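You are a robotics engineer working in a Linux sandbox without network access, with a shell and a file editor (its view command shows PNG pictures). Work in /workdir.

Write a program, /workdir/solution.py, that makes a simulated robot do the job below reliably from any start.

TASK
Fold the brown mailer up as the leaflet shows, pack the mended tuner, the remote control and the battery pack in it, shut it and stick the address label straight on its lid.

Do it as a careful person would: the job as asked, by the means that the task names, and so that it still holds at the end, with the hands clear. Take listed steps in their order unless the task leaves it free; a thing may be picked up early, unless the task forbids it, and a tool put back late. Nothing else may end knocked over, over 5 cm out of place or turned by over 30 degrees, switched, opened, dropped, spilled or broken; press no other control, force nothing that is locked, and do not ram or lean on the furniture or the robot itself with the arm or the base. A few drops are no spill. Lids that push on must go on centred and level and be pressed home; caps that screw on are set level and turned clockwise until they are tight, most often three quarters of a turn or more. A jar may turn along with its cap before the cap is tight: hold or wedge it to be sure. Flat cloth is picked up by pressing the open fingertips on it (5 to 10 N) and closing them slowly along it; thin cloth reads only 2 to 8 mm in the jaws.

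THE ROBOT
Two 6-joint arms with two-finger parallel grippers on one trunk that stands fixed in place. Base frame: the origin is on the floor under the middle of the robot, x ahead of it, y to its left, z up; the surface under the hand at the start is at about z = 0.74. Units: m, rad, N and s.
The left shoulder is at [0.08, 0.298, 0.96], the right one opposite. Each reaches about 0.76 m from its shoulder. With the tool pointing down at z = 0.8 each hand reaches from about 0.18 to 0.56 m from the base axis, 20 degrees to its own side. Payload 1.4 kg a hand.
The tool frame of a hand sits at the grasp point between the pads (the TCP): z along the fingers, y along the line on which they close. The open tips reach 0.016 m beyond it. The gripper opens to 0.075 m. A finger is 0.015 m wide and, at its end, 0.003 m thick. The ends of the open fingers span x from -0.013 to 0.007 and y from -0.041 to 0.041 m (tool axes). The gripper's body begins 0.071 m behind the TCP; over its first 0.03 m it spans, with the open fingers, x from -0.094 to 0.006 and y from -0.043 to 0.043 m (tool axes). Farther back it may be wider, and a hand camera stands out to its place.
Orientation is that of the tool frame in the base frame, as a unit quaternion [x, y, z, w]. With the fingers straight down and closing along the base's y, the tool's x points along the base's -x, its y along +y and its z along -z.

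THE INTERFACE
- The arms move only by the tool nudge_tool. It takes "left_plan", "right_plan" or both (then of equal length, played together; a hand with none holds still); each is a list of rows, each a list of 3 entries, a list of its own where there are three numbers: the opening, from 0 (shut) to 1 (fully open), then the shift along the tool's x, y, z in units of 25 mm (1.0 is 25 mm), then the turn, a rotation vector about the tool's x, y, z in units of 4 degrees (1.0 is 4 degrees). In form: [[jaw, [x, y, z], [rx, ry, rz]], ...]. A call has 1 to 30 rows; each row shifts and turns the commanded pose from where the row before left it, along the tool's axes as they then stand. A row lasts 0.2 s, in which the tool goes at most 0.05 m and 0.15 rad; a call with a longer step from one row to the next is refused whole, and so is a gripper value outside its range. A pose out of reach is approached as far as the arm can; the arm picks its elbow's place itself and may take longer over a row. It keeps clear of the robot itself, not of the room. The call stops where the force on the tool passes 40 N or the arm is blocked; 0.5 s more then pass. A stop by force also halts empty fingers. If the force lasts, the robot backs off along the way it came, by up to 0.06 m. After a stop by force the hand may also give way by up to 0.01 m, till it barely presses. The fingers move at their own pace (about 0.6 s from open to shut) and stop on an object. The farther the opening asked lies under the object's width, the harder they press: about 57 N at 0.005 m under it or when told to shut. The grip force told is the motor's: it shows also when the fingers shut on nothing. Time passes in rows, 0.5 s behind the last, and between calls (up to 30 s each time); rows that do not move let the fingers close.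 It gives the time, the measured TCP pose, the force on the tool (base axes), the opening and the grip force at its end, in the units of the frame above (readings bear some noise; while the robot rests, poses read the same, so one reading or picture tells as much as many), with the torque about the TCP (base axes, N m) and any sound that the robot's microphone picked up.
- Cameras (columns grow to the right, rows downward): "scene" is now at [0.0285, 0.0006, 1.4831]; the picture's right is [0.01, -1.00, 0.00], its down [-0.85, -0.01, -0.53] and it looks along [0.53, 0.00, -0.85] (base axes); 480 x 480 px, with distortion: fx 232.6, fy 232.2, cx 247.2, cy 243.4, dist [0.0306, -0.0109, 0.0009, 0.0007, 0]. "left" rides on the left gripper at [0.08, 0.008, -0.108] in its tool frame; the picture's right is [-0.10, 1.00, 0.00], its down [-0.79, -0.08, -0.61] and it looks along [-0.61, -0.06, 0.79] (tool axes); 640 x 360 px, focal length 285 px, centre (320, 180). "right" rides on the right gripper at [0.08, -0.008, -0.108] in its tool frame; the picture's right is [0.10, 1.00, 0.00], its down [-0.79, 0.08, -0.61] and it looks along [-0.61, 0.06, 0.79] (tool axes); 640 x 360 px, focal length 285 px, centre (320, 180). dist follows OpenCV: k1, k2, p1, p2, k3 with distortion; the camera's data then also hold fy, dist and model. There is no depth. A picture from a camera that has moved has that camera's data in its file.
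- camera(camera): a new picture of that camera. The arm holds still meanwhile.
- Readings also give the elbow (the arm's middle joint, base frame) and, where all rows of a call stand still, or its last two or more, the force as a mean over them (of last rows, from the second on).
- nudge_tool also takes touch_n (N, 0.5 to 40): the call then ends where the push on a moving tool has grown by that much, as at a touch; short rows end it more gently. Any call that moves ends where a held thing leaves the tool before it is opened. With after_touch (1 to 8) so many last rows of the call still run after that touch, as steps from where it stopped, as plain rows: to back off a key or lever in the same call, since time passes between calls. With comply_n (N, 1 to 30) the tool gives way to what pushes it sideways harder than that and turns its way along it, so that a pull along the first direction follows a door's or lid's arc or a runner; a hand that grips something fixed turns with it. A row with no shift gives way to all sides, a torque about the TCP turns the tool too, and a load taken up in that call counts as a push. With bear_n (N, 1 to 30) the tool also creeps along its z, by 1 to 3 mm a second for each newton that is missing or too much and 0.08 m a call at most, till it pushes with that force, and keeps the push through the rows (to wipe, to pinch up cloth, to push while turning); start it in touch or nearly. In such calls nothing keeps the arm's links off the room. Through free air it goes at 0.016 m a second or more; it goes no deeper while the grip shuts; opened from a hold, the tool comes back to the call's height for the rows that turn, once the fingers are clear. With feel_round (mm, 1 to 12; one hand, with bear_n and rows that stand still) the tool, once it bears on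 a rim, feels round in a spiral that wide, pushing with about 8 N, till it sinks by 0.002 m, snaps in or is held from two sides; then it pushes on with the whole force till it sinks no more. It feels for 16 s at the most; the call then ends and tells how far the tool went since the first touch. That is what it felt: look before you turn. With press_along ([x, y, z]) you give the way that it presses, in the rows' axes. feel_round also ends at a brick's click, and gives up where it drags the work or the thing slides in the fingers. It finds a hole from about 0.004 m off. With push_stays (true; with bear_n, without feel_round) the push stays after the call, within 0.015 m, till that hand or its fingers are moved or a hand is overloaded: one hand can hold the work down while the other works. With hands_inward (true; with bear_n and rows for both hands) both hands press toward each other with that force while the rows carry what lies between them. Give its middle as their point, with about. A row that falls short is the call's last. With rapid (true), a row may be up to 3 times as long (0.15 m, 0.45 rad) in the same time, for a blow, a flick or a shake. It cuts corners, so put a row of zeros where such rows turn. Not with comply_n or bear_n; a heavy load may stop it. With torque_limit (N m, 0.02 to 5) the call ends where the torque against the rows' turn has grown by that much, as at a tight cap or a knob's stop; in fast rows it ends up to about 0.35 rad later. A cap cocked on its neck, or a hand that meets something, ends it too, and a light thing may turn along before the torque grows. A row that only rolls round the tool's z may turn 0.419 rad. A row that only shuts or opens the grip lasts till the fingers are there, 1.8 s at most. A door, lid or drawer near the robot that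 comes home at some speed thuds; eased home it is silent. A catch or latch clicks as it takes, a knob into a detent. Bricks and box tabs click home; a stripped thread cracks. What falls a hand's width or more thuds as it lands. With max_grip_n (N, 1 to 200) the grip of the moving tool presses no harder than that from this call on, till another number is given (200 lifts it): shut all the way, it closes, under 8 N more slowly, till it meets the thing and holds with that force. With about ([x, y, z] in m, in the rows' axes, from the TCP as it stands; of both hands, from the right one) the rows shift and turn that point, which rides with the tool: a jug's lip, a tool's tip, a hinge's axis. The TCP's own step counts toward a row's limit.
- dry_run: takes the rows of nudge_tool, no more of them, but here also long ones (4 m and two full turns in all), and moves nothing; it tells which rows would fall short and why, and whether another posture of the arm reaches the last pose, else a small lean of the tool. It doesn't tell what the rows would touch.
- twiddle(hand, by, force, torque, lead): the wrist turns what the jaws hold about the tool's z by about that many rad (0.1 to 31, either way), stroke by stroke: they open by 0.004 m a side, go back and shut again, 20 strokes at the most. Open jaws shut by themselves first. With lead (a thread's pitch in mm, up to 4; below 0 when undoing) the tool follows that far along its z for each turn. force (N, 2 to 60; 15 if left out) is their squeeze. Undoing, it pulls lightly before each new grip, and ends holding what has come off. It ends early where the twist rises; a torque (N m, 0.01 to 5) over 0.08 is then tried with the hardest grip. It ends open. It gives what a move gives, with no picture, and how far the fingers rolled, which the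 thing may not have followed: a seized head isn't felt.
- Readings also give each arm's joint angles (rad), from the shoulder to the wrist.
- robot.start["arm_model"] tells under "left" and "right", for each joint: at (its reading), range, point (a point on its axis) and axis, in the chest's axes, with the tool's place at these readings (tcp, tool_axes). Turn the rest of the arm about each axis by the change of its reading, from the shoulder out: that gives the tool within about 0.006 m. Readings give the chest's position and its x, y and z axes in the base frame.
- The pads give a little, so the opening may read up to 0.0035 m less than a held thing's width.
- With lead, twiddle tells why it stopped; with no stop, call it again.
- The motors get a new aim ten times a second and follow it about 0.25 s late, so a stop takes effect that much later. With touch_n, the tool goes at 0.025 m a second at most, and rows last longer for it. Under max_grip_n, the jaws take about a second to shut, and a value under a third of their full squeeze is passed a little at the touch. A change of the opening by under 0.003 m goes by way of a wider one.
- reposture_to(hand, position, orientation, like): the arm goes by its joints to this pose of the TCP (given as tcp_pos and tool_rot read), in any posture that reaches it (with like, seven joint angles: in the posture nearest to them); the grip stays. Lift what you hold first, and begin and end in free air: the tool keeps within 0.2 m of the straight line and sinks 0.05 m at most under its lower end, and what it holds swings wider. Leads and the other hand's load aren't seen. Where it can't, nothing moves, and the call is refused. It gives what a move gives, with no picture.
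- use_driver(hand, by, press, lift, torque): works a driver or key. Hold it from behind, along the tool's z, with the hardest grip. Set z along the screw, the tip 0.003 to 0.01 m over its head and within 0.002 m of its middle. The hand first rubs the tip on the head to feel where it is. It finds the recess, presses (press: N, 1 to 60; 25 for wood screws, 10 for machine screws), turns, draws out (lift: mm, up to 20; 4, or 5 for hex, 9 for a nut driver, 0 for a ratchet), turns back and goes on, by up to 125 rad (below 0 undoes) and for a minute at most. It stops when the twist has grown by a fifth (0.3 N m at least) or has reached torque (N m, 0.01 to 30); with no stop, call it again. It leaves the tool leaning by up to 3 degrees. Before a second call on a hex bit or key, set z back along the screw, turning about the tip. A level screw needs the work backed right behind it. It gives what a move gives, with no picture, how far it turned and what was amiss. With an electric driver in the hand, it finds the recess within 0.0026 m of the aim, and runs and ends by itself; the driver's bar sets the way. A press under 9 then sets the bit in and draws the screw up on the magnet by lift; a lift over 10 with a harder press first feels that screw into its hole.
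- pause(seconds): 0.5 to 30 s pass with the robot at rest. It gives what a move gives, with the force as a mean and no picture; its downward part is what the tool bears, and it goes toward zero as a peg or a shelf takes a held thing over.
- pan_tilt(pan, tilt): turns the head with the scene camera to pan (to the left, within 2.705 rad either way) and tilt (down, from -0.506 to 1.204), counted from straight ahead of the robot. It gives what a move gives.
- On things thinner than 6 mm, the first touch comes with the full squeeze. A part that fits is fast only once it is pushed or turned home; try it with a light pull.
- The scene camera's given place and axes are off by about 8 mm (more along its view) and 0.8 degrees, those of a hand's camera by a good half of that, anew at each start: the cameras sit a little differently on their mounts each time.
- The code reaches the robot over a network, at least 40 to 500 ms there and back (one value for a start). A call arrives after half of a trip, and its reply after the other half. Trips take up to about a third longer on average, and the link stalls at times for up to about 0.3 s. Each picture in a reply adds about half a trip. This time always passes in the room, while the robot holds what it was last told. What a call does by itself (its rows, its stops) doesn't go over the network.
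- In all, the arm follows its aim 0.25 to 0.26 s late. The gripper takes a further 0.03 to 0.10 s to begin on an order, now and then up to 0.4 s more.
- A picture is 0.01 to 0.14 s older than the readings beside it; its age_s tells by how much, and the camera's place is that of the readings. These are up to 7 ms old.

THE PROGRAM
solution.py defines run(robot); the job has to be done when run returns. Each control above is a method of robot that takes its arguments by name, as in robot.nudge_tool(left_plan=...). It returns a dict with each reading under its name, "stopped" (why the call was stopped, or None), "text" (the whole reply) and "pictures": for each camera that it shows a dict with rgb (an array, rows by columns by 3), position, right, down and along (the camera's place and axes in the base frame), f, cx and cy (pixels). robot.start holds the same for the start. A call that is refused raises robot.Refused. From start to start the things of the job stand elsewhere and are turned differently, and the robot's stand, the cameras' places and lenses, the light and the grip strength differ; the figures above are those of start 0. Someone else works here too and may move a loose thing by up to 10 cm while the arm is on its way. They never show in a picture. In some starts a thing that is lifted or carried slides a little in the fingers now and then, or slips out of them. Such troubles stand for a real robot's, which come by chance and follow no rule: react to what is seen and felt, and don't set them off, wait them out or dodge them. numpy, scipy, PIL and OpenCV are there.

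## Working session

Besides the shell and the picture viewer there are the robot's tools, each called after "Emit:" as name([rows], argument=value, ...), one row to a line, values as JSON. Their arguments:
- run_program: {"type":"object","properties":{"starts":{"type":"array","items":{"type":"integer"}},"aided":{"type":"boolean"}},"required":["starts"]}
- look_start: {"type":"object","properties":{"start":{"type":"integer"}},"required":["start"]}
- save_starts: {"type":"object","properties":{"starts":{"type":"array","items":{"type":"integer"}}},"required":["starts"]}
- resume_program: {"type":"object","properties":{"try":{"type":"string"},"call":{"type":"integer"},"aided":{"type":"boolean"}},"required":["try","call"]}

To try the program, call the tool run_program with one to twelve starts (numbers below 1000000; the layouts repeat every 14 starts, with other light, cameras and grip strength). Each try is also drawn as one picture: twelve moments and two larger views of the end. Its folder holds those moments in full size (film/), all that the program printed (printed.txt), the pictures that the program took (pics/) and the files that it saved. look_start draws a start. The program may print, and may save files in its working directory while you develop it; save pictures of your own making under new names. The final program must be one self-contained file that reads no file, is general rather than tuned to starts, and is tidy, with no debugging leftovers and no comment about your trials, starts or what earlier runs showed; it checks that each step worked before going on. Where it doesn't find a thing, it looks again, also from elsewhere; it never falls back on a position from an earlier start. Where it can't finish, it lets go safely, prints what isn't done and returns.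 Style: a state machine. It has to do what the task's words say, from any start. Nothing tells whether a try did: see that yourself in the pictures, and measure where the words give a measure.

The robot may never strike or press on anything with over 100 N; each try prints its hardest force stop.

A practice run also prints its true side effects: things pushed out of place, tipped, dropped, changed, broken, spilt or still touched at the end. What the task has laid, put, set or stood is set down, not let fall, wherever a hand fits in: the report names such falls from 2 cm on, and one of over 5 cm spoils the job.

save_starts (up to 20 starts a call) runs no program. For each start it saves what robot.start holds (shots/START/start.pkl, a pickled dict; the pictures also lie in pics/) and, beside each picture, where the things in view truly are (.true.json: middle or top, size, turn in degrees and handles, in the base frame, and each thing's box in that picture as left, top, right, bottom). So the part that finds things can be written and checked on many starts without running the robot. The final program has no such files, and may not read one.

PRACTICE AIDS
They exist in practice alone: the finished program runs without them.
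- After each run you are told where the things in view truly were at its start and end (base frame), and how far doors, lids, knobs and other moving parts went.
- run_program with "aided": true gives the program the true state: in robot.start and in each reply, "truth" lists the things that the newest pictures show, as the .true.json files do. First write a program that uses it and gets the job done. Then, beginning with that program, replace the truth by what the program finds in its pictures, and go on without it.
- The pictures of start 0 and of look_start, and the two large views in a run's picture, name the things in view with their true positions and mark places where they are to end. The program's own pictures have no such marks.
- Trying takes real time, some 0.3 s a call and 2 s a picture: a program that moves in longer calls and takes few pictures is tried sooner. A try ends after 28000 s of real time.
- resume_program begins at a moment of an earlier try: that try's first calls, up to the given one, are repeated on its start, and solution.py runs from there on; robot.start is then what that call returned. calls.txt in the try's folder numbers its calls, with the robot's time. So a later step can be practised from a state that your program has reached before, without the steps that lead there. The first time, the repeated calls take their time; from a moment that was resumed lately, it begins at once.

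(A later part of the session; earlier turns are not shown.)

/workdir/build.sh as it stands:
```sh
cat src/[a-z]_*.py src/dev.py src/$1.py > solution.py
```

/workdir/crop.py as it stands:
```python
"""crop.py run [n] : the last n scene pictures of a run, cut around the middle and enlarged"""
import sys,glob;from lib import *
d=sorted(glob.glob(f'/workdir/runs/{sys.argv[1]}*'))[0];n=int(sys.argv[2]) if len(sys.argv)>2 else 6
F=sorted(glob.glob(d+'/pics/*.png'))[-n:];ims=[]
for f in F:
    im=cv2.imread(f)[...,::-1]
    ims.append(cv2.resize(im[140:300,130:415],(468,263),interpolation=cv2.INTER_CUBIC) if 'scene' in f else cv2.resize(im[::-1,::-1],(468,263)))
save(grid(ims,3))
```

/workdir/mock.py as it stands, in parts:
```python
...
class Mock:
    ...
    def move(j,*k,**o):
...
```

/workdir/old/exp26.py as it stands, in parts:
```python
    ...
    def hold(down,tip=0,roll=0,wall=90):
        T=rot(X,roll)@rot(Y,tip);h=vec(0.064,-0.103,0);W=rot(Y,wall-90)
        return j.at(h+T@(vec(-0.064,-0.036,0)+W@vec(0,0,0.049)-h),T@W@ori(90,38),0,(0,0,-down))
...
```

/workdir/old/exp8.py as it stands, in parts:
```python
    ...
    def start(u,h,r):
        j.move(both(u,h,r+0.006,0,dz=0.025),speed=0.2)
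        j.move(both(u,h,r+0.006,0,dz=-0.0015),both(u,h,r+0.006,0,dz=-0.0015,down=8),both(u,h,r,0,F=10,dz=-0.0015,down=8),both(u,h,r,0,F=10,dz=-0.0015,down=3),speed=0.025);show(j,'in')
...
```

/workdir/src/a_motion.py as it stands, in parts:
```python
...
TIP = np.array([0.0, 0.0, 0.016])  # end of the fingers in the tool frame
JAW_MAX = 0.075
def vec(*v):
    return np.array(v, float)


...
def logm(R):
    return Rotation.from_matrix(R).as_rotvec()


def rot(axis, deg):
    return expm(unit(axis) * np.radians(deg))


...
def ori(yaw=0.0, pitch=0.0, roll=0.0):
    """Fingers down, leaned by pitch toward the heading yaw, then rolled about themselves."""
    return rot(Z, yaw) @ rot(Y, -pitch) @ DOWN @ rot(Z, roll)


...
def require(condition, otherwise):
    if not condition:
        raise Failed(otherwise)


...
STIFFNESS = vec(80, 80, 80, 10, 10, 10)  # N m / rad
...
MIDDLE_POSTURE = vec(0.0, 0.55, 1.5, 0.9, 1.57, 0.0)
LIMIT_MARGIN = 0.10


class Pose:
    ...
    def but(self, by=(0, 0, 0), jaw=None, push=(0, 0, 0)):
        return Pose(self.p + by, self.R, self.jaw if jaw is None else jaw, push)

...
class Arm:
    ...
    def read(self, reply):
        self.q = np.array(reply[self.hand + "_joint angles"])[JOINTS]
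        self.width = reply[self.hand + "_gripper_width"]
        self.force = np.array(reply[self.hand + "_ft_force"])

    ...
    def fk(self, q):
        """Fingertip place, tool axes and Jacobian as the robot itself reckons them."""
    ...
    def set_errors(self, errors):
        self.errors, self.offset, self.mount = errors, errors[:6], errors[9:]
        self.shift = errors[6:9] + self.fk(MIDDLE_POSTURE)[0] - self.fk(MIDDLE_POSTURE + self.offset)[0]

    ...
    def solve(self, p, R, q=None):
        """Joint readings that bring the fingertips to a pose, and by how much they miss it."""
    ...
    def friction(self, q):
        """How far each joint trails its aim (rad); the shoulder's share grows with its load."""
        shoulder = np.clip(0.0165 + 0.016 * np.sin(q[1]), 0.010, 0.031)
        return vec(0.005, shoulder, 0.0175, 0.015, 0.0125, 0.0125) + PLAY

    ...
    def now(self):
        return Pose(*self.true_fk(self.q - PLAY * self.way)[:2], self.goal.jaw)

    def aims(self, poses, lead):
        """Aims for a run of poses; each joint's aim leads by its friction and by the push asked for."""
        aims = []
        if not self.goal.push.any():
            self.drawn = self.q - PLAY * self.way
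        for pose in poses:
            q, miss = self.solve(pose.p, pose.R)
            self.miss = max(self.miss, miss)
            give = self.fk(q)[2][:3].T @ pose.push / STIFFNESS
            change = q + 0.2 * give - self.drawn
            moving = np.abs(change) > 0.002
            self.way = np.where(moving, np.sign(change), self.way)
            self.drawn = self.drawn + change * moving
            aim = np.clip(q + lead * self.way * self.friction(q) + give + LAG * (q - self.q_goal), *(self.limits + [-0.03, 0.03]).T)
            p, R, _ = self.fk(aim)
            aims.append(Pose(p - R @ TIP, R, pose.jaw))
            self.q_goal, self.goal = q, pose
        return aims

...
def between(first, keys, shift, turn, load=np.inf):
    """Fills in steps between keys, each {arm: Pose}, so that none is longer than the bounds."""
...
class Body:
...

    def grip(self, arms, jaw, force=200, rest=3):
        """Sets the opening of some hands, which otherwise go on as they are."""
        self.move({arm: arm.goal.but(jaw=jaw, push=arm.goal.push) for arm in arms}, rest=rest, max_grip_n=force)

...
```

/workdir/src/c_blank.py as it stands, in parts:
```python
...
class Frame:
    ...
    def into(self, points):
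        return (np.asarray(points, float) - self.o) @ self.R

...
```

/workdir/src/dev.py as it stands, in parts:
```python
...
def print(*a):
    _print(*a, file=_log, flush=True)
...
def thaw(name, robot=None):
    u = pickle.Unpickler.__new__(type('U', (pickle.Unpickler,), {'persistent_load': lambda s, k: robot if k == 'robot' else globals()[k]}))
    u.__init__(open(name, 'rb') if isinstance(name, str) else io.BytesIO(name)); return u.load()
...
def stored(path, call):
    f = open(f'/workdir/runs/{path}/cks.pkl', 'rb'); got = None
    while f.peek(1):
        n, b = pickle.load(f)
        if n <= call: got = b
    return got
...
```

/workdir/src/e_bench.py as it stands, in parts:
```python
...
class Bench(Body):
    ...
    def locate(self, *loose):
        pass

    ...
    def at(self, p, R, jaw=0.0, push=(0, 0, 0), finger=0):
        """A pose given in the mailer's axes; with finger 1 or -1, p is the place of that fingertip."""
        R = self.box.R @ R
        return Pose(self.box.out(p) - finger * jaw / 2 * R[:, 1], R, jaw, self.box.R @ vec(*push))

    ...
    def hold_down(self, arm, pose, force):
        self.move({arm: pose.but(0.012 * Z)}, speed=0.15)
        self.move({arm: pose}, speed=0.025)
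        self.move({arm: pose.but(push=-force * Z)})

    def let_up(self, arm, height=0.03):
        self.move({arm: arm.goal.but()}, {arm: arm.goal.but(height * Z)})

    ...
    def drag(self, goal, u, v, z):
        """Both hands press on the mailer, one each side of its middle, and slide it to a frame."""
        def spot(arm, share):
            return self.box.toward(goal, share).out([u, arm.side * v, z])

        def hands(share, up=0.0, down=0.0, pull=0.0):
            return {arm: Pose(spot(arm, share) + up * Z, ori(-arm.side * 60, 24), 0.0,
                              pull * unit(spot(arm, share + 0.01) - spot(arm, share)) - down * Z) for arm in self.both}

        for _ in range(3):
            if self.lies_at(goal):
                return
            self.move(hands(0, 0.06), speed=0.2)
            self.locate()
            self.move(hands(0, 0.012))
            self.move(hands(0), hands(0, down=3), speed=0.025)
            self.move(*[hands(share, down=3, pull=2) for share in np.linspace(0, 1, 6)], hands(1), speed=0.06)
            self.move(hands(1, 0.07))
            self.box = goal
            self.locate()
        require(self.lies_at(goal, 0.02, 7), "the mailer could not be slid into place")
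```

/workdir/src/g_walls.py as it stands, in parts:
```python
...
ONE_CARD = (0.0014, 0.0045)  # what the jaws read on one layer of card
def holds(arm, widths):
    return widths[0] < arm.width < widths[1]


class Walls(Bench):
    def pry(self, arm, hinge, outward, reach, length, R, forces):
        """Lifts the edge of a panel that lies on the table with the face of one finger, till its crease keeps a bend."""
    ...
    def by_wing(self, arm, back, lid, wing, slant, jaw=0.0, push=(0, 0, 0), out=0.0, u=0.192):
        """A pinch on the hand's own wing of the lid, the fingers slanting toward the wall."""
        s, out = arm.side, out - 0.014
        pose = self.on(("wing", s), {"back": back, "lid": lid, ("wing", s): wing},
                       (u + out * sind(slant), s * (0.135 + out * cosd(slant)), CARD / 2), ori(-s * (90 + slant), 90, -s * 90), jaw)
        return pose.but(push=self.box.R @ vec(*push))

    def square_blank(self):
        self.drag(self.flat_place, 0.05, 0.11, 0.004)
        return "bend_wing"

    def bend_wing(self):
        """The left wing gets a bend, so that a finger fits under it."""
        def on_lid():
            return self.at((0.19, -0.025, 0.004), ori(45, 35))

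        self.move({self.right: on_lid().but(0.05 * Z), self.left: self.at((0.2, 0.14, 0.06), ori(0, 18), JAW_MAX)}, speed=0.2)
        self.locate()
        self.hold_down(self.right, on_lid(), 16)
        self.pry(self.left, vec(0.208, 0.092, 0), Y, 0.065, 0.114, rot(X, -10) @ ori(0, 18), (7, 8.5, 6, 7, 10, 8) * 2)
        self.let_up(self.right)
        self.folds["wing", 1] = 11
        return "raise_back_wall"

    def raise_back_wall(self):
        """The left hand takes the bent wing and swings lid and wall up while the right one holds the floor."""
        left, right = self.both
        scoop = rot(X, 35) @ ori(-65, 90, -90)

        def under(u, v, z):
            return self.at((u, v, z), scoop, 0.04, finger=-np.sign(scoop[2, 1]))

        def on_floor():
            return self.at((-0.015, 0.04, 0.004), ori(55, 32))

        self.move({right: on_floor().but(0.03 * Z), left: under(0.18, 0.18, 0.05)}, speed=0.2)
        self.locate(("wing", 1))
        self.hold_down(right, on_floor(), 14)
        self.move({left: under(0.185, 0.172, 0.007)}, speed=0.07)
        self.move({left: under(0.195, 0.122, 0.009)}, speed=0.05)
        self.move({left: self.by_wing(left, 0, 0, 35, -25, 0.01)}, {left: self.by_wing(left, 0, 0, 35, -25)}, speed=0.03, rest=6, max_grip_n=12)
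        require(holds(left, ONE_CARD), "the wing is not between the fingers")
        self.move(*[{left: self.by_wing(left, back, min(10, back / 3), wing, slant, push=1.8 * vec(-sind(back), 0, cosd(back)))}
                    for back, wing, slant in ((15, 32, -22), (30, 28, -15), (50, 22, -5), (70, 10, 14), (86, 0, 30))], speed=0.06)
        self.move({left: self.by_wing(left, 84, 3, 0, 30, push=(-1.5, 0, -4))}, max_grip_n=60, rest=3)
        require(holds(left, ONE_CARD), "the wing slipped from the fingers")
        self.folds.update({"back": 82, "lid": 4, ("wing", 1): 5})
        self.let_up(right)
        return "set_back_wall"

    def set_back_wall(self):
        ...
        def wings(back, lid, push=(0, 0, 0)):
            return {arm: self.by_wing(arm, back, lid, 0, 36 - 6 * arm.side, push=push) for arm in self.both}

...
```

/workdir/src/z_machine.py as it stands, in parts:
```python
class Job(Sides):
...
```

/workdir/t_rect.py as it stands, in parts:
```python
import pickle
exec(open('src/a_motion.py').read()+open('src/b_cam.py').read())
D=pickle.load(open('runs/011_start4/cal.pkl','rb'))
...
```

```bash
cd /workdir; cat > /tmp/t2.py <<'EOF'
import sys; sys.path.insert(0,'/workdir')
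from lib import *
for run,call in (('078_start0',69),('078_start1',58),('078_start5',58),('078_start9',58),('078_start13',47),('078_start6',69),('078_start6',95)):
    j,tr,n=thaw(stored(run,call)); a=j.right
    f=14 if call==95 else 16
    steps=between({a:a.goal},[{a:a.goal.but(push=-f*Z)}],0.024,0.1,2.5)
    q=a.q.copy(); p0,R0,_=a.fk(q); p0=p0-R0@TIP
    for aim in a.aims([s[a] for s in steps],1.0)[-3:]:
        sv=a.errors.copy(); a.set_errors(np.zeros(15)); qa=a.solve(aim.p+aim.R@TIP,aim.R)[0]; a.set_errors(sv)
        print(run,'d',round(np.linalg.norm(aim.p-p0)*1000),'ang',round(np.degrees(np.linalg.norm(logm(R0.T@aim.R)))),'dq',(qa-q).round(3), np.degrees(qa).round())
EOF
python3 /tmp/t2.py; sed -n '/## square/,/## bend_wing/p' runs/078_start6/log.txt | cut -c1-200
```

```text
078_start0 d 114 ang 17 dq [ 0.006  0.121  0.054  0.12   0.043 -0.014] [ 27.  68.  71.  28.  79. -17.]
078_start0 d 130 ang 20 dq [ 0.006  0.137  0.063  0.141  0.049 -0.014] [ 27.  69.  71.  29.  80. -17.]
078_start0 d 146 ang 22 dq [ 0.006  0.152  0.073  0.162  0.055 -0.015] [ 27.  70.  72.  30.  80. -17.]
078_start1 d 129 ang 20 dq [-0.006  0.124  0.057  0.167  0.017 -0.017] [33. 62. 83. 15. 88. -8.]
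078_start1 d 148 ang 23 dq [-0.006  0.14   0.067  0.198  0.018 -0.017] [33. 63. 84. 16. 88. -8.]
078_start1 d 167 ang 26 dq [-0.006  0.156  0.076  0.228  0.018 -0.016] [33. 63. 85. 18. 88. -8.]
078_start5 d 112 ang 17 dq [0.007 0.117 0.054 0.128 0.033 0.012] [ 24.  61.  84.  20.  79. -21.]
078_start5 d 128 ang 20 dq [0.007 0.132 0.063 0.151 0.038 0.012] [ 24.  62.  84.  22.  80. -21.]
078_start5 d 144 ang 23 dq [0.007 0.148 0.072 0.175 0.043 0.013] [ 24.  63.  85.  23.  80. -21.]
078_start9 d 132 ang 19 dq [-0.006  0.12   0.076  0.141 -0.017 -0.015] [39. 76. 55. 32. 88. -2.]
078_start9 d 151 ang 22 dq [-0.006  0.137  0.086  0.168 -0.016 -0.015] [39. 77. 56. 33. 88. -2.]
078_start9 d 170 ang 25 dq [-0.006  0.155  0.096  0.194 -0.016 -0.015] [39. 78. 57. 35. 88. -2.]
078_start13 d 115 ang 18 dq [ 0.003  0.114  0.055  0.152  0.036 -0.022] [ 28.  56.  94.  13.  83. -10.]
078_start13 d 131 ang 21 dq [ 0.003  0.129  0.064  0.177  0.04  -0.022] [ 28.  57.  95.  14.  83. -10.]
078_start13 d 147 ang 24 dq [ 0.003  0.143  0.073  0.203  0.044 -0.022] [ 28.  57.  95.  16.  84. -10.]
078_start6 d 109 ang 16 dq [ 0.008  0.117  0.054  0.115  0.036 -0.014] [ 31.  64.  79.  24.  81. -15.]
078_start6 d 124 ang 19 dq [ 0.008  0.132  0.063  0.136  0.041 -0.014] [ 31.  65.  79.  25.  81. -15.]
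078_start6 d 139 ang 22 dq [ 0.008  0.148  0.072  0.156  0.046 -0.015] [ 31.  66.  80.  26.  81. -15.]
078_start6 d 76 ang 12 dq [-0.006  0.084  0.051  0.079  0.021  0.016] [ 51.  43. 116.   6.  87.  -4.]
078_start6 d 89 ang 15 dq [-0.006  0.096  0.059  0.098  0.024  0.015] [ 51.  43. 116.   7.  87.  -4.]
078_start6 d 101 ang 17 dq [-0.006  0.108  0.066  0.116  0.026  0.015] [ 51.  44. 116.   8.  87.  -4.]
## square_blank call 30 t 62
#31 drag+12: (298,47)y16  | le(-3,2,-3)F(1,0,3) re(0,0,-3)F(-3,-1,2)
#35 drag+14: (298,47)y16  | le(-4,3,-3)F(1,-2,2) re(-5,-3,-5)F(1,0,1)
#36 drag+15: (298,47)y16  | le(-3,2,2)F(0,1,12) re(-1,-1,2)F(-1,-1,8)
#37 drag+16: (324,26)y7  | le(-13,10,2)F(-3,5,8) re(1,-1,2)F(0,1,-2)
#38 drag+17: (324,26)y7  | le(1,-1,1)F(0,1,-2) re(-1,-1,0)F(-1,0,-2)
#42 drag+12: (324,26)y7  | le(-3,1,-3)F(3,0,-1) re(-2,-3,-4)F(-3,-2,1)
#46 drag+14: (324,26)y7  | le(-5,4,-6)F(1,-1,1) re(-7,-4,-7)F(0,-1,1)
#47 drag+15: (324,26)y7  | le(-2,1,1)F(-1,1,9) re(-5,-4,1)F(-2,-3,11)
#48 drag+16: (329,23)y4  | le(-7,3,2)F(-5,3,7) re(0,1,2)F(-1,1,-2)
#49 drag+17: (329,23)y4  | le(0,0,0)F(-2,-1,-1) re(0,-1,0)F(-2,0,-2)
#53 drag+12: (329,23)y4  | le(-4,2,-3)F(3,0,-1) re(0,-1,-4)F(-3,-1,1)
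#57 drag+14: (329,23)y4  | le(-6,3,-5)F(-1,-2,2) re(-4,-3,-5)F(1,-1,2)
#58 drag+15: (329,23)y4  | le(-4,1,2)F(-1,0,9) re(-2,-3,2)F(0,0,10)
#59 drag+16: (331,23)y3  | le(-7,2,2)F(-5,2,7) re(1,0,1)F(0,-1,-1)
#60 drag+17: (331,23)y3  | le(0,0,2)F(-2,0,-3) re(1,-2,1)F(-1,0,-2)
## bend_wing call 63 t 100
```

```bash
cd /workdir; python3 crop.py 078_start6 6; cat old/exp19.py | head -40; grep -n "spatula\|scoop" old/exp3[0-4].py old/e_job.py | head
```

```text
def wing(j,A,th,lid,ph,al,jaw=0.0,push=(0,0,0),out=0.0):
    s=A.side
    return j.on(('wing',s),{'back':th,'lid':lid,('wing',s):ph},(0.187+out*sind(al),s*(0.122+out*cosd(al)),0.0015),ori(-s*(90+al),90,-s*90),jaw,push)
def run(robot):
    j=resume(robot,'014_start12/ck_cal');retrack(j)
    L,R=j.left,j.right
    hold=j.at((0.19,-0.02,0.004),ori(45,35))
    j.move({R:hold.but(0.05*Z),L:j.at((0.2,0.14,0.06),ori(0,15),0.075)},speed=0.2)
    j.hold_down(R,hold,12)
    j.pry(L,vec(0.208,0.092,0),Y,0.065,0.114,rot(X,-10)@ori(0,18),35)
    show(j,'pried');j.let_up(R);retrack(j)
    hold=j.at((-0.01,0.04,0.004),ori(55,30))
    Rs=placement(('wing',1),{('wing',1):35})[0]@ori(-65,90,-90);f=-np.sign(Rs[2,1])
    j.move({R:hold.but(0.03*Z),L:j.at((0.18,0.18,0.05),Rs,0.04,finger=f)},speed=0.2)
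    j.hold_down(R,hold,14);ck(j,'pried')
    j.move({L:j.at((0.185,0.17,0.007),Rs,0.04,finger=f)},speed=0.08)
    j.move({L:j.at((0.19,0.122,0.007),Rs,0.04,finger=f)},speed=0.05);show(j,'under');j.look(L)
    j.move({L:wing(j,L,0,0,35,-25,0.01)},{L:wing(j,L,0,0,35,-25)},speed=0.03,rest=6,max_grip_n=12);show(j,f'pinch {L.width}')
    for th,ph,al in ((15,32,-22),(30,28,-15),(50,22,-5),(70,12,12),(85,5,25),(97,0,30)):
        j.move({L:wing(j,L,th,min(10,th/3),ph,al,push=(0,sind(ph)*-0,crease_moment(th,0.2)/0.12))},speed=0.06);show(j,f'carry{th}')
    j.look();ck(j,'up')
```

View /workdir/v/a.png

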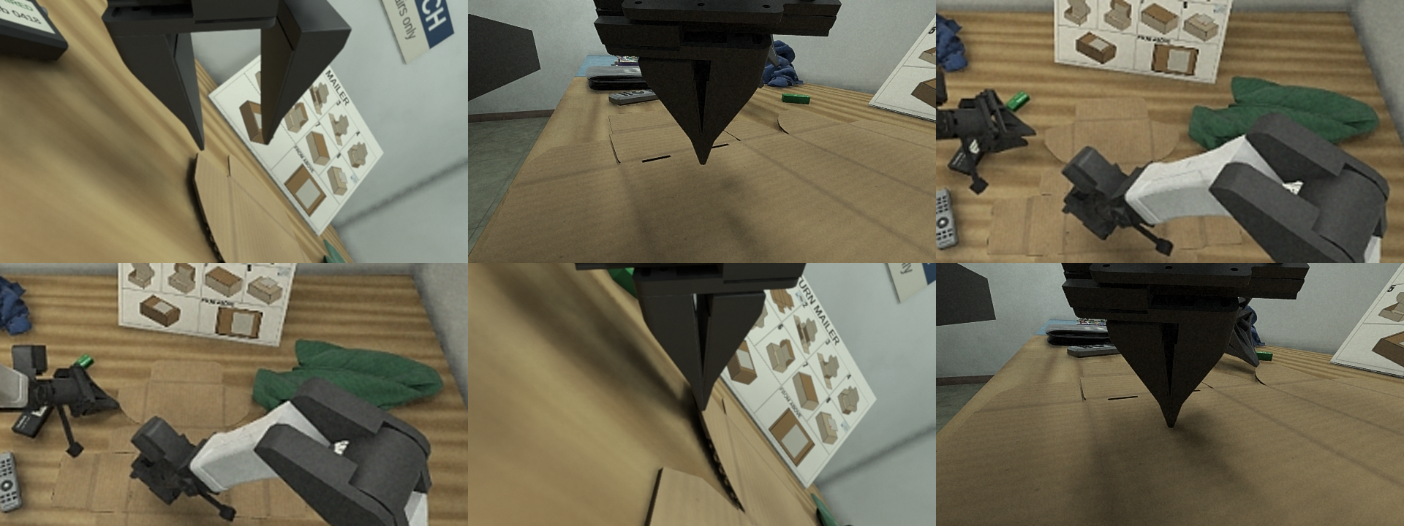

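```bash
cd /workdir; python3 - <<'EOF'
p='src/a_motion.py';s=open(p).read()
s=s.replace("""            give = self.fk(q)[2][:3].T @ pose.push / STIFFNESS
""","""            give = self.fk(q)[2][:3].T @ pose.push / STIFFNESS
            give /= max(1.0, (np.abs(give) / (MOST_STRAIN - self.friction(q))).max())
""")
s=s.replace("LIMIT_MARGIN = 0.10\n","LIMIT_MARGIN = 0.10\nMOST_STRAIN = 0.128  # rad; a joint that trails its aim by much more counts as blocked\n")
s=s.replace('''    def grip(self, arms''','''    def catch_up(self, arms, within=0.004):
        """Hands that friction has held back pull harder, till they are level with their goals."""
        for _ in range(3):
            behind = {arm: (arm.goal.p - arm.now.p) * [1, 1, 0] for arm in arms}
            if max(np.linalg.norm(lag) for lag in behind.values()) < within:
                return
            self.move({arm: arm.goal.but(push=arm.goal.push + np.clip(170 * lag, -3, 3)) for arm, lag in behind.items()}, speed=0.03)

    def grip(self, arms''')
open(p,'w').write(s)
p='src/e_bench.py';s=open(p).read()
s=s.replace("""for share in np.linspace(0, 1, 6)], hands(1), speed=0.06)
            self.move(hands(1, 0.07))""","""for share in np.linspace(0, 1, 6)], speed=0.06)
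            self.catch_up(self.both)
            self.move(hands(1), hands(1, 0.07))""").replace("down=3","down=4")
open(p,'w').write(s)
p='src/g_walls.py';s=open(p).read()
a=s.index('    def bend_wing');b=s.index("        self.move(*[{left: self.by_wing(left, back, min(10")
s=s[:a]+'''    def take_wing(self):
        """The right hand holds the lid down; the left one bends its wing, slides a finger under it and takes hold."""
        left, right = self.both

        def on_lid():
            return self.at((0.195, -0.025, 0.005), ori(45, 33))

        def under(tilt, v, z, along=0.0, up=0.0):
            R = rot(X, tilt) @ ori(-65, 90, -90)
            return {left: self.at((0.198, v, z), R, 0.04, (0, -along, up), -np.sign(R[2, 1]))}

        self.move({right: on_lid().but(0.05 * Z), left: self.at((0.2, 0.14, 0.06), ori(0, 18), JAW_MAX)}, speed=0.2)
        self.locate()
        self.hold_down(right, on_lid(), 14)
        self.pry(left, vec(0.208, 0.092, 0), Y, 0.065, 0.114, rot(X, -10) @ ori(0, 18), (8, 9, 7, 8, 10, 6) * 2)
        self.folds["wing", 1] = 8
        self.move(under(35, 0.18, 0.03), speed=0.2)
        self.locate(("wing", 1))
        self.move(under(35, 0.17, 0.014))
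        self.move(under(35, 0.166, 0.002), speed=0.02)
        self.move(under(35, 0.15, 0.002, 3), under(35, 0.135, 0.008, 3, 1), under(35, 0.122, 0.012, 1, 2), speed=0.04)
        self.move({left: self.by_wing(left, 0, 0, 35, -25, 0.01)}, {left: self.by_wing(left, 0, 0, 35, -25)}, speed=0.03, rest=6, max_grip_n=12)
        require(holds(left, ONE_CARD), "the wing is not between the fingers")
        self.folds["wing", 1] = 33
        self.let_up(right)
        return "raise_back_wall"

    def raise_back_wall(self):
        """The left hand swings lid and wall up by the wing while the right one holds the floor."""
        left, right = self.both

        def on_floor():
            return self.at((-0.015, 0.04, 0.005), ori(55, 32))

        self.move({right: on_floor().but(0.03 * Z)}, speed=0.2)
        self.locate()
        self.hold_down(right, on_floor(), 14)
'''+s[b:]
s=s.replace('"bend_wing"','"take_wing"')
open(p,'w').write(s)
EOF
cat > lg.sh <<'EOF'
#!/bin/bash
# lg.sh FROM [TO] [starts...] : part of the last run's logs
n=${RUN:-$(ls -d /workdir/runs/* | tail -1 | xargs basename | cut -d_ -f1)}; a=$1; b=${2:-ZZZ}; shift; shift
for r in $( [ $# -gt 0 ] && for s in "$@"; do echo /workdir/runs/${n}_start$s; done || ls -d /workdir/runs/${n}_*); do echo "== $(basename $r)"; sed -n "/$a/,/$b/p" $r/log.txt | cut -c1-200; done
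EOF
cat > ends.sh <<'EOF'
#!/bin/bash
n=${RUN:-$(ls -d /workdir/runs/* | tail -1 | xargs basename | cut -d_ -f1)}
for r in /workdir/runs/${n}_*; do echo "== $(basename $r): $(grep '^## [a-z]' $r/log.txt | tail -1)"; tail -${1:-8} $r/log.txt | cut -c1-200; done
EOF
bash build.sh exp60; python3 mock.py 0 | head -8
```

```text
time 339 calls 131
#63 set_back_wall+20 <- room 0 cam feeder r 16/21
#64 set_back_wall+21 <- room 4 cam feeder r 1/13
#84 pry+15 <- hands 8 f+ f+ 5/5
#85 pry+17 <- hands 10 f+ f+ 1/6
#108 fold_ears+8 <- room 7 cam feeder r 4/22
```

```bash
cd /workdir; grep -n "def set_back_wall" -A27 src/g_walls.py | awk '{print NR-1": "$0}' | sed -n 16,26p | cut -c1-150; cat > /tmp/t1.py <<'EOF'
import sys; sys.path.insert(0,'/workdir')
from clear import *
class R: start=pickle.load(open('/workdir/shots/12/start.pkl','rb'))
j=Job(R);j.box=Frame([0.45,0.0,0.74],0)
for sl in (10,20,30,42):
  for b,l in ((80,0),(100,8),(131,12),(131,0)):
    p=j.by_wing(j.right,b,l,0,sl); print(sl,b,j.box.into(p.p),'cam',j.box.into(p.p+p.R@vec(.085,0,-.135)),'wrist',j.box.into(p.p+p.R@vec(-.044,0,-.185)))
EOF
python3 /tmp/t1.py
```

```text
15: 106-        self.move(wings(80, 0))
16: 107-        self.box = self.fold_place
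17: 108-        self.move(wings(80, 0), speed=0.06)
18: 109-        self.folds["back"] = 73
19: 110-        self.locate("back")
20: 111-        self.move(wings(85, 3, (-1.5, 0, -5)), wings(100, 8, (-2, 0, -5)), wings(115, 10, (-1.5, 0, -3.5)), wings(131, 12, (-1, 0, -2.5)), spe
21: 112-        self.move(wings(110, 6, (-1, 0, -2)), wings(90, 0, (0, 0, -1)), speed=0.06)
22: 113-        self.move({arm: arm.goal.but(jaw=0.07) for arm in self.both}, rest=4, max_grip_n=200)
23: 114-        self.move({arm: self.at((0.05, arm.side * 0.185, 0.13), rot(Z, arm.side * 12) @ self.box.R.T @ arm.goal.R, 0.07) for arm in self.both}
24: 115-        self.folds.update({"back": 77, "lid": 1, ("wing", 1): 1})
25: 116-        self.locate("back")
10 80 [ 0.0858 -0.1212  0.1252] cam [ 0.0753 -0.2689  0.0658] wrist [ 0.0989 -0.2958  0.1995]
10 100 [ 0.0352 -0.1212  0.1234] cam [ 0.0538 -0.2689  0.0661] wrist [ 0.0119 -0.2958  0.1952]
10 131 [-0.0258 -0.1212  0.0883] cam [ 0.0224 -0.2689  0.0521] wrist [-0.086  -0.2958  0.1337]
10 131 [-0.0184 -0.1212  0.0963] cam [ 0.0212 -0.2689  0.0508] wrist [-0.0679 -0.2958  0.1532]
20 80 [ 0.0854 -0.1218  0.1228] cam [ 0.0795 -0.2778  0.0897] wrist [ 0.1036 -0.2806  0.2259]
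20 100 [ 0.0359 -0.1218  0.1212] cam [ 0.0463 -0.2778  0.0891] wrist [ 0.0036 -0.2806  0.2207]
20 131 [-0.0239 -0.1218  0.0869] cam [ 0.003  -0.2778  0.0666] wrist [-0.1074 -0.2806  0.1499]
20 131 [-0.0168 -0.1218  0.0945] cam [ 0.0053 -0.2778  0.0691] wrist [-0.0855 -0.2806  0.1734]
30 80 [ 0.085  -0.1229  0.1207] cam [ 0.084  -0.2823  0.1146] wrist [ 0.1077 -0.2611  0.2493]
30 100 [ 0.0366 -0.1229  0.1191] cam [ 0.0385 -0.2823  0.1133] wrist [-0.0038 -0.2611  0.2433]
30 131 [-0.0221 -0.1229  0.0856] cam [-0.0172 -0.2823  0.0819] wrist [-0.1264 -0.2611  0.1642]
30 131 [-0.0154 -0.1229  0.0928] cam [-0.0114 -0.2823  0.0882] wrist [-0.1011 -0.2611  0.1914]
42 80 [ 0.0846 -0.1246  0.1183] cam [ 0.0893 -0.2818  0.1451] wrist [ 0.1118 -0.2326  0.2724]
42 100 [ 0.0373 -0.1246  0.1168] cam [ 0.0289 -0.2818  0.1426] wrist [-0.011  -0.2326  0.2656]
42 131 [-0.0202 -0.1246  0.0842] cam [-0.0419 -0.2818  0.1005] wrist [-0.1452 -0.2326  0.1783]
42 131 [-0.0138 -0.1246  0.091 ] cam [-0.0317 -0.2818  0.1115] wrist [-0.1165 -0.2326  0.2091]
```

```bash
cd /workdir; sed -i 's/self.by_wing(arm, back, lid, 0, 36 - 6 \* arm.side, push=push)/self.by_wing(arm, back, lid, -0.6 * lid, 36 - 6 * arm.side, push=push)/' src/g_walls.py; bash build.sh exp60; python3 mock.py 0 | head -8
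```

```text
time 339 calls 131
#84 pry+15 <- hands 8 f+ f+ 5/5
#85 pry+17 <- hands 10 f+ f+ 1/6
#108 fold_ears+8 <- room 7 cam feeder r 4/22
```

Emit:
run_program(starts=[0,5,6,9,13], aided=true)

```text
start 0: the program ran to its end; ended at 112 s after 81 calls; force stops 1, the hardest at 40 N; side effects: parcel lid is still touched; picture: runs/079_start0/film.png
truly, at the start (base frame, m): brown mailer middle [0.385, 0.107, 0.741], turned -63.0 degrees; mended tuner middle [0.776, 0.331, 0.749], turned -32.0 degrees; brown mailer inside top [0.389, 0.109, 0.743], turned -63.0 degrees; remote control middle [0.377, 0.381, 0.748], turned -113.0 degrees; battery pack middle [0.595, 0.393, 0.748], turned 91.0 degrees; address label middle [0.394, -0.341, 0.815], turned -92.0 degrees; brown mailer left wall top middle [0.304, 0.268, 0.741], turned to 0.0 degrees (shut 90.0, open 0.0); brown mailer left inner wall middle [0.286, 0.303, 0.741], turned to 0.0 degrees (shut 90.0, open 0.0); brown mailer left outer wall middle [0.322, 0.232, 0.741], turned to 0.0 degrees (shut 90.0, open 0.0); brown mailer front wall middle [0.296, 0.062, 0.741], turned to 0.0 degrees (shut 90.0, open 0.0); brown mailer left front ear middle [0.239, 0.177, 0.741], turned to -0.0 degrees (shut 90.0, open 0.0); brown mailer right front ear middle [0.355, -0.052, 0.741], turned to -0.0 degrees (shut 90.0, open 0.0); brown mailer left back ear middle [0.416, 0.267, 0.741], turned to 0.0 degrees (shut 90.0, open 0.0); brown mailer right outer wall middle [0.449, -0.018, 0.741], turned to -0.0 degrees (shut 90.0, open 0.0); brown mailer right wall top middle [0.467, -0.053, 0.741], turned to 0.0 degrees (shut 90.0, open 0.0); brown mailer back wall middle [0.475, 0.153, 0.741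], turned to -0.0 degrees (shut 90.0, open 0.0)
truly, at the end (base frame, m): brown mailer middle [0.368, 0.004, 0.742], turned -89.0 degrees; mended tuner middle [0.776, 0.331, 0.749], turned -32.0 degrees; brown mailer inside top [0.372, 0.005, 0.743], turned -89.0 degrees; remote control middle [0.377, 0.381, 0.748], turned -113.0 degrees; brown mailer lid middle [0.567, 0.009, 0.741], turned to 0.0 degrees (shut 90.0, open 0.0); brown mailer left lid wing middle [0.565, 0.128, 0.744], turned to 5.9 degrees (shut 90.0, open 0.0); brown mailer back wall middle [0.469, 0.007, 0.742], turned to -0.0 degrees (shut 90.0, open 0.0); brown mailer left back ear middle [0.464, 0.135, 0.742], turned to 0.1 degrees (shut 90.0, open 0.0); brown mailer right lid wing middle [0.57, -0.111, 0.742], turned to 0.1 degrees (shut 90.0, open 0.0); brown mailer tuck flap middle [0.663, 0.011, 0.742], turned to 0.0 degrees (shut 90.0, open 0.0); brown mailer right back ear middle [0.47, -0.122, 0.742], turned to 0.1 degrees (shut 90.0, open 0.0); brown mailer left outer wall middle [0.365, 0.144, 0.742], turned to -0.0 degrees (shut 90.0, open 0.0); brown mailer left wall top middle [0.364, 0.184, 0.742], turned to 0.2 degrees (shut 90.0, open 0.0); brown mailer left inner wall middle [0.363, 0.224, 0.742], turned to -0.1 degrees (shut 90.0, open 0.0); brown mailer right outer wall middle [0.371, -0.136, 0.742], turned to 0.0 degrees (shut 90.0, open 0.0); brown mailer right wall top middle [0.372, -0.175, 0.742], turned to 0.2 degrees (shut 90.0, open 0.0)
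truly, parts that move: brown mailer left wall top turns from 90 (shut) to 0 (open) degrees: 0 at the start, 0 to 0.2 on the way, 0.2 at the end; brown mailer left inner wall turns from 90 (shut) to 0 (open) degrees: 0 at the start, -0.1 to 0 on the way, -0.1 at the end; brown mailer left outer wall turns from 90 (shut) to 0 (open) degrees: 0 at the start, 0 to 0 on the way, -0 at the end; brown mailer front wall turns from 90 (shut) to 0 (open) degrees: 0 at the start, 0 to 0 on the way, 0 at the end; brown mailer left front ear turns from 90 (shut) to 0 (open) degrees: -0 at the start, -0 to -0 on the way, 0 at the end; brown mailer right front ear turns from 90 (shut) to 0 (open) degrees: -0 at the start, -0 to -0 on the way, 0 at the end; brown mailer left back ear turns from 90 (shut) to 0 (open) degrees: 0 at the start, 0 to 0.1 on the way, 0.1 at the end; brown mailer right outer wall turns from 90 (shut) to 0 (open) degrees: -0 at the start, -0 to -0 on the way, 0 at the end

start 5: the program ran to its end; ended at 195 s after 139 calls; force stops 0; side effects: parcel is still touched; picture: runs/079_start5/film.png
truly, at the start (base frame, m): brown mailer middle [0.38, 0.066, 0.742], turned -75.0 degrees; mended tuner middle [0.548, 0.339, 0.749], turned -13.0 degrees; brown mailer inside top [0.384, 0.067, 0.743], turned -75.0 degrees; remote control middle [0.345, 0.345, 0.748], turned -88.0 degrees; battery pack middle [0.688, 0.307, 0.748], turned -116.0 degrees; address label middle [0.344, -0.385, 0.815], turned -93.0 degrees; brown mailer left inner wall middle [0.323, 0.277, 0.742], turned to -0.0 degrees (shut 90.0, open 0.0); brown mailer left wall top middle [0.334, 0.239, 0.742], turned to -0.0 degrees (shut 90.0, open 0.0); brown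 mailer left outer wall middle [0.344, 0.201, 0.742], turned to 0.1 degrees (shut 90.0, open 0.0); brown mailer left back ear middle [0.443, 0.216, 0.742], turned to 0.0 degrees (shut 90.0, open 0.0); brown mailer right front ear middle [0.318, -0.085, 0.742], turned to 0.0 degrees (shut 90.0, open 0.0); brown mailer front wall middle [0.283, 0.039, 0.741], turned to 0.0 degrees (shut 90.0, open 0.0); brown mailer left front ear middle [0.251, 0.164, 0.741], turned to -0.0 degrees (shut 90.0, open 0.0); brown mailer right outer wall middle [0.417, -0.07, 0.742], turned to 0.0 degrees (shut 90.0, open 0.0); brown mailer left lid wing middle [0.542, 0.233, 0.741], turned to 0.0 degrees (shut 90.0, open 0.0); brown mailer right wall top middle [0.427, -0.108, 0.742], turned to -0.0 degrees (shut 90.0, open 0.0)
truly, at the end (base frame, m): brown mailer middle [0.44, -0.042, 0.741], turned -95.0 degrees; mended tuner middle [0.548, 0.339, 0.749], turned -13.0 degrees; brown mailer inside top [0.444, -0.042, 0.743], turned -95.0 degrees; remote control middle [0.345, 0.345, 0.748], turned -88.0 degrees; battery pack middle [0.688, 0.307, 0.748], turned -116.0 degrees; address label middle [0.344, -0.385, 0.815], turned -93.0 degrees; brown mailer back wall middle [0.518, -0.048, 0.775], turned to 66.2 degrees (shut 90.0, open 0.0); brown mailer right outer wall middle [0.429, -0.181, 0.741], turned to 0.0 degrees (shut 90.0, open 0.0); brown mailer front wall middle [0.34, -0.034, 0.742], turned to 0.0 degrees (shut 90.0, open 0.0); brown mailer right back ear middle [0.508, -0.177, 0.773], turned to -1.1 degrees (shut 90.0, open 0.0); brown mailer left front ear middle [0.352, 0.095, 0.742], turned to 0.3 degrees (shut 90.0, open 0.0); brown mailer left outer wall middle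 [0.451, 0.098, 0.742], turned to 0.2 degrees (shut 90.0, open 0.0); brown mailer right wall top middle [0.425, -0.221, 0.742], turned to 0.2 degrees (shut 90.0, open 0.0); brown mailer right front ear middle [0.331, -0.162, 0.742], turned to 0.0 degrees (shut 90.0, open 0.0); brown mailer left wall top middle [0.455, 0.137, 0.742], turned to 0.2 degrees (shut 90.0, open 0.0); brown mailer left back ear middle [0.529, 0.08, 0.773], turned to -1.1 degrees (shut 90.0, open 0.0)
truly, parts that move: brown mailer left inner wall turns from 90 (shut) to 0 (open) degrees: -0 at the start, -0 to 0.1 on the way, 0.1 at the end; brown mailer left wall top turns from 90 (shut) to 0 (open) degrees: -0 at the start, -0 to 0.3 on the way, 0.2 at the end; brown mailer left outer wall turns from 90 (shut) to 0 (open) degrees: 0.1 at the start, -0 to 0.4 on the way, 0.2 at the end; brown mailer left back ear turns from 90 (shut) to 0 (open) degrees: 0 at the start, -4.3 to 0.1 on the way, -1.1 at the end; brown mailer right front ear turns from 90 (shut) to 0 (open) degrees: 0 at the start, 0 to 0 on the way, 0 at the end; brown mailer front wall turns from 90 (shut) to 0 (open) degrees: 0 at the start, 0 to 0.2 on the way, 0 at the end; brown mailer left front ear turns from 90 (shut) to 0 (open) degrees: -0 at the start, -0 to 0.3 on the way, 0.3 at the end; brown mailer right outer wall turns from 90 (shut) to 0 (open) degrees: 0 at the start, -0.1 to 0.1 on the way, 0 at the end

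start 6: the program ran to its end; ended at 236 s after 146 calls; force stops 1, the hardest at 40 N; side effects: parcel is still touched; picture: runs/079_start6/film.png
truly, at the start (base frame, m): brown mailer middle [0.298, 0.047, 0.741], turned -74.0 degrees; mended tuner middle [0.492, 0.353, 0.749], turned -19.0 degrees; brown mailer inside top [0.302, 0.049, 0.743], turned -74.0 degrees; remote control middle [0.335, 0.376, 0.748], turned -68.0 degrees; battery pack middle [0.642, 0.268, 0.748], turned 142.0 degrees; address label middle [0.338, -0.325, 0.815], turned -104.0 degrees; brown mailer front wall middle [0.201, 0.02, 0.741], turned to 0.0 degrees (shut 90.0, open 0.0); brown mailer right front ear middle [0.238, -0.104, 0.741], turned to -0.0 degrees (shut 90.0, open 0.0); brown mailer right outer wall middle [0.336, -0.087, 0.741], turned to -0.0 degrees (shut 90.0, open 0.0); brown mailer back wall middle [0.395, 0.075, 0.741], turned to -0.0 degrees (shut 90.0, open 0.0); brown mailer right wall top middle [0.347, -0.125, 0.741], turned to 0.0 degrees (shut 90.0, open 0.0); brown mailer left inner wall middle [0.237, 0.258, 0.741], turned to 0.0 degrees (shut 90.0, open 0.0); brown mailer left wall top middle [0.248, 0.22, 0.741], turned to 0.0 degrees (shut 90.0, open 0.0); brown mailer left back ear middle [0.358, 0.199, 0.741], turned to 0.0 degrees (shut 90.0, open 0.0); brown mailer right back ear middle [0.429, -0.049, 0.741], turned to 0.0 degrees (shut 90.0, open 0.0); brown mailer left front ear middle [0.167, 0.144, 0.741], turned to -0.0 degrees (shut 90.0, open 0.0)
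truly, at the end (base frame, m): brown mailer middle [0.453, 0.022, 0.741], turned -93.0 degrees; mended tuner middle [0.492, 0.353, 0.749], turned -19.0 degrees; brown mailer inside top [0.457, 0.021, 0.743], turned -93.0 degrees; remote control middle [0.335, 0.376, 0.748], turned -68.0 degrees; battery pack middle [0.642, 0.268, 0.748], turned 142.0 degrees; address label middle [0.338, -0.325, 0.815], turned -104.0 degrees; brown mailer front wall middle [0.353, 0.027, 0.742], turned to 0.4 degrees (shut 90.0, open 0.0); brown mailer back wall middle [0.529, 0.017, 0.776], turned to 70.4 degrees (shut 90.0, open 0.0); brown mailer right outer wall middle [0.445, -0.118, 0.742], turned to 0.2 degrees (shut 90.0, open 0.0); brown mailer left front ear middle [0.361, 0.156, 0.742], turned to 1.2 degrees (shut 90.0, open 0.0); brown mailer right back ear middle [0.522, -0.111, 0.774], turned to -1.2 degrees (shut 90.0, open 0.0); brown mailer right wall top middle [0.443, -0.158, 0.742], turned to 0.7 degrees (shut 90.0, open 0.0); brown mailer right front ear middle [0.347, -0.101, 0.742], turned to 0.9 degrees (shut 90.0, open 0.0); brown mailer lid middle [0.57, 0.015, 0.866], turned to -7.4 degrees (shut 90.0, open 0.0); brown mailer right lid wing middle [0.563, -0.104, 0.866], turned to -0.8 degrees (shut 90.0, open 0.0); brown mailer right inner wall middle [0.441, -0.197, 0.743], turned to 0.4 degrees (shut 90.0, open 0.0)
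truly, parts that move: brown mailer front wall turns from 90 (shut) to 0 (open) degrees: 0 at the start, 0 to 0.4 on the way, 0.4 at the end; brown mailer right front ear turns from 90 (shut) to 0 (open) degrees: -0 at the start, -0 to 1.1 on the way, 0.9 at the end; brown mailer right outer wall turns from 90 (shut) to 0 (open) degrees: -0 at the start, -0.3 to 0.5 on the way, 0.2 at the end; brown mailer back wall turns from 90 (shut) to 0 (open) degrees: -0 at the start, -0 to 87.6 on the way, 70.4 at the end; brown mailer right wall top turns from 90 (shut) to 0 (open) degrees: 0 at the start, 0 to 0.7 on the way, 0.7 at the end; brown mailer left inner wall turns from 90 (shut) to 0 (open) degrees: 0 at the start, -0.1 to 0 on the way, -0.1 at the end; brown mailer left wall top turns from 90 (shut) to 0 (open) degrees: 0 at the start, 0 to 0.3 on the way, 0.2 at the end; brown mailer left back ear turns from 90 (shut) to 0 (open) degrees: 0 at the start, -10.8 to 0.1 on the way, -1.2 at the end

start 9: the program ran to its end; ended at 109 s after 69 calls; force stops 0; side effects: parcel lid is still touched; parcel left dust is still touched; picture: runs/079_start9/film.png
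truly, at the start (base frame, m): brown mailer middle [0.355, 0.123, 0.741], turned -97.0 degrees; mended tuner middle [0.639, 0.32, 0.749], turned -2.0 degrees; brown mailer inside top [0.359, 0.123, 0.743], turned -97.0 degrees; remote control middle [0.324, 0.42, 0.748], turned -74.0 degrees; battery pack middle [0.601, 0.416, 0.748], turned -97.0 degrees; address label middle [0.317, -0.223, 0.815], turned -112.0 degrees; brown mailer right front ear middle [0.24, 0.008, 0.741], turned to -0.0 degrees (shut 90.0, open 0.0); brown mailer right outer wall middle [0.337, -0.016, 0.741], turned to 0.0 degrees (shut 90.0, open 0.0); brown mailer left inner wall middle [0.383, 0.341, 0.741], turned to 0.0 degrees (shut 90.0, open 0.0); brown mailer right wall top middle [0.332, -0.055, 0.741], turned to 0.0 degrees (shut 90.0, open 0.0); brown mailer left wall top middle [0.378, 0.302, 0.741], turned to 0.0 degrees (shut 90.0, open 0.0); brown mailer right inner wall middle [0.327, -0.094, 0.741], turned to 0.0 degrees (shut 90.0, open 0.0); brown mailer left front ear middle [0.273, 0.264, 0.741], turned to -0.0 degrees (shut 90.0, open 0.0); brown mailer left outer wall middle [0.373, 0.262, 0.741], turned to -0.0 degrees (shut 90.0, open 0.0); brown mailer front wall middle [0.255, 0.136, 0.741], turned to 0.0 degrees (shut 90.0, open 0.0); brown mailer right back ear middle [0.437, -0.017, 0.741], turned to 0.0 degrees (shut 90.0, open 0.0)
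truly, at the end (base frame, m): brown mailer middle [0.359, 0.128, 0.742], turned -93.0 degrees; mended tuner middle [0.639, 0.32, 0.749], turned -2.0 degrees; brown mailer inside top [0.363, 0.128, 0.743], turned -93.0 degrees; remote control middle [0.324, 0.42, 0.748], turned -74.0 degrees; address label middle [0.317, -0.223, 0.815], turned -112.0 degrees; brown mailer left lid wing middle [0.565, 0.232, 0.756], turned to 31.4 degrees (shut 90.0, open 0.0); brown mailer lid middle [0.558, 0.116, 0.741], turned to 0.0 degrees (shut 90.0, open 0.0); brown mailer right lid wing middle [0.551, -0.003, 0.742], turned to 0.1 degrees (shut 90.0, open 0.0); brown mailer left back ear middle [0.465, 0.251, 0.742], turned to 0.0 degrees (shut 90.0, open 0.0); brown mailer back wall middle [0.459, 0.122, 0.741], turned to -0.0 degrees (shut 90.0, open 0.0); brown mailer tuck flap middle [0.653, 0.111, 0.742], turned to 0.1 degrees (shut 90.0, open 0.0); brown mailer right back ear middle [0.45, -0.006, 0.742], turned to 0.0 degrees (shut 90.0, open 0.0); brown mailer left outer wall middle [0.367, 0.268, 0.742], turned to 0.0 degrees (shut 90.0, open 0.0); brown mailer left wall top middle [0.369, 0.307, 0.742], turned to 0.0 degrees (shut 90.0, open 0.0); brown mailer left inner wall middle [0.371, 0.347, 0.742], turned to 0.0 degrees (shut 90.0, open 0.0); brown mailer right outer wall middle [0.351, -0.012, 0.742], turned to 0.0 degrees (shut 90.0, open 0.0)
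truly, parts that move: brown mailer right front ear turns from 90 (shut) to 0 (open) degrees: -0 at the start, -0 to -0 on the way, 0 at the end; brown mailer right outer wall turns from 90 (shut) to 0 (open) degrees: 0 at the start, 0 to 0 on the way, 0 at the end; brown mailer left inner wall turns from 90 (shut) to 0 (open) degrees: 0 at the start, 0 to 0 on the way, 0 at the end; brown mailer right wall top turns from 90 (shut) to 0 (open) degrees: 0 at the start, 0 to 0 on the way, 0 at the end; brown mailer left wall top turns from 90 (shut) to 0 (open) degrees: 0 at the start, 0 to 0 on the way, 0 at the end; brown mailer right inner wall turns from 90 (shut) to 0 (open) degrees: 0 at the start, 0 to 0 on the way, 0 at the end; brown mailer left front ear turns from 90 (shut) to 0 (open) degrees: -0 at the start, -0 to -0 on the way, 0 at the end; brown mailer left outer wall turns from 90 (shut) to 0 (open) degrees: -0 at the start, -0 to -0 on the way, 0 at the end

start 13: the program ran to its end; ended at 103 s after 69 calls; force stops 0; side effects: parcel lid is still touched; parcel left dust is still touched; picture: runs/079_start13/film.png
truly, at the start (base frame, m): brown mailer middle [0.338, 0.011, 0.741], turned -94.0 degrees; mended tuner middle [0.51, 0.327, 0.749], turned 35.0 degrees; brown mailer inside top [0.342, 0.011, 0.743], turned -94.0 degrees; remote control middle [0.3, 0.352, 0.748], turned -86.0 degrees; battery pack middle [0.236, 0.275, 0.748], turned -97.0 degrees; address label middle [0.253, -0.364, 0.815], turned -113.0 degrees; brown mailer left inner wall middle [0.354, 0.229, 0.742], turned to 0.0 degrees (shut 90.0, open 0.0); brown mailer left wall top middle [0.351, 0.19, 0.742], turned to 0.0 degrees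 (shut 90.0, open 0.0); brown mailer left outer wall middle [0.348, 0.15, 0.741], turned to 0.0 degrees (shut 90.0, open 0.0); brown mailer left front ear middle [0.249, 0.147, 0.741], turned to 0.0 degrees (shut 90.0, open 0.0); brown mailer left back ear middle [0.447, 0.132, 0.741], turned to 0.0 degrees (shut 90.0, open 0.0); brown mailer front wall middle [0.238, 0.018, 0.741], turned to 0.0 degrees (shut 90.0, open 0.0); brown mailer right front ear middle [0.23, -0.11, 0.741], turned to 0.0 degrees (shut 90.0, open 0.0); brown mailer right outer wall middle [0.328, -0.129, 0.741], turned to 0.0 degrees (shut 90.0, open 0.0); brown mailer right wall top middle [0.325, -0.169, 0.742], turned to 0.0 degrees (shut 90.0, open 0.0); brown mailer back wall middle [0.439, 0.003, 0.741], turned to -0.0 degrees (shut 90.0, open 0.0)
truly, at the end (base frame, m): brown mailer middle [0.344, -0.006, 0.742], turned -93.0 degrees; mended tuner middle [0.51, 0.327, 0.749], turned 35.0 degrees; brown mailer inside top [0.348, -0.006, 0.743], turned -93.0 degrees; remote control middle [0.3, 0.352, 0.748], turned -86.0 degrees; battery pack middle [0.236, 0.275, 0.748], turned -97.0 degrees; address label middle [0.253, -0.364, 0.815], turned -113.0 degrees; brown mailer left lid wing middle [0.549, 0.1, 0.756], turned to 32.7 degrees (shut 90.0, open 0.0); brown mailer lid middle [0.543, -0.015, 0.741], turned to 0.0 degrees (shut 90.0, open 0.0); brown mailer right lid wing middle [0.538, -0.134, 0.742], turned to 0.1 degrees (shut 90.0, open 0.0); brown mailer back wall middle [0.444, -0.01, 0.741], turned to -0.0 degrees (shut 90.0, open 0.0); brown mailer left back ear middle [0.449, 0.118, 0.742], turned to 0.0 degrees (shut 90.0, open 0.0); brown mailer tuck flap middle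 [0.638, -0.019, 0.741], turned to 0.0 degrees (shut 90.0, open 0.0); brown mailer right back ear middle [0.437, -0.139, 0.742], turned to 0.1 degrees (shut 90.0, open 0.0); brown mailer left outer wall middle [0.35, 0.134, 0.742], turned to 0.0 degrees (shut 90.0, open 0.0); brown mailer left wall top middle [0.352, 0.174, 0.742], turned to 0.1 degrees (shut 90.0, open 0.0); brown mailer left inner wall middle [0.354, 0.213, 0.742], turned to 0.0 degrees (shut 90.0, open 0.0)
truly, parts that move: brown mailer left inner wall turns from 90 (shut) to 0 (open) degrees: 0 at the start, 0 to 0 on the way, 0 at the end; brown mailer left wall top turns from 90 (shut) to 0 (open) degrees: 0 at the start, 0 to 0.1 on the way, 0.1 at the end; brown mailer left outer wall turns from 90 (shut) to 0 (open) degrees: 0 at the start, 0 to 0 on the way, 0 at the end; brown mailer left front ear turns from 90 (shut) to 0 (open) degrees: 0 at the start, 0 to 0 on the way, 0 at the end; brown mailer left back ear turns from 90 (shut) to 0 (open) degrees: 0 at the start, 0 to 0 on the way, 0 at the end; brown mailer front wall turns from 90 (shut) to 0 (open) degrees: 0 at the start, 0 to 0 on the way, 0 at the end; brown mailer right front ear turns from 90 (shut) to 0 (open) degrees: 0 at the start, 0 to 0 on the way, 0 at the end; brown mailer right outer wall turns from 90 (shut) to 0 (open) degrees: 0 at the start, 0 to 0 on the way, 0 at the end
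```

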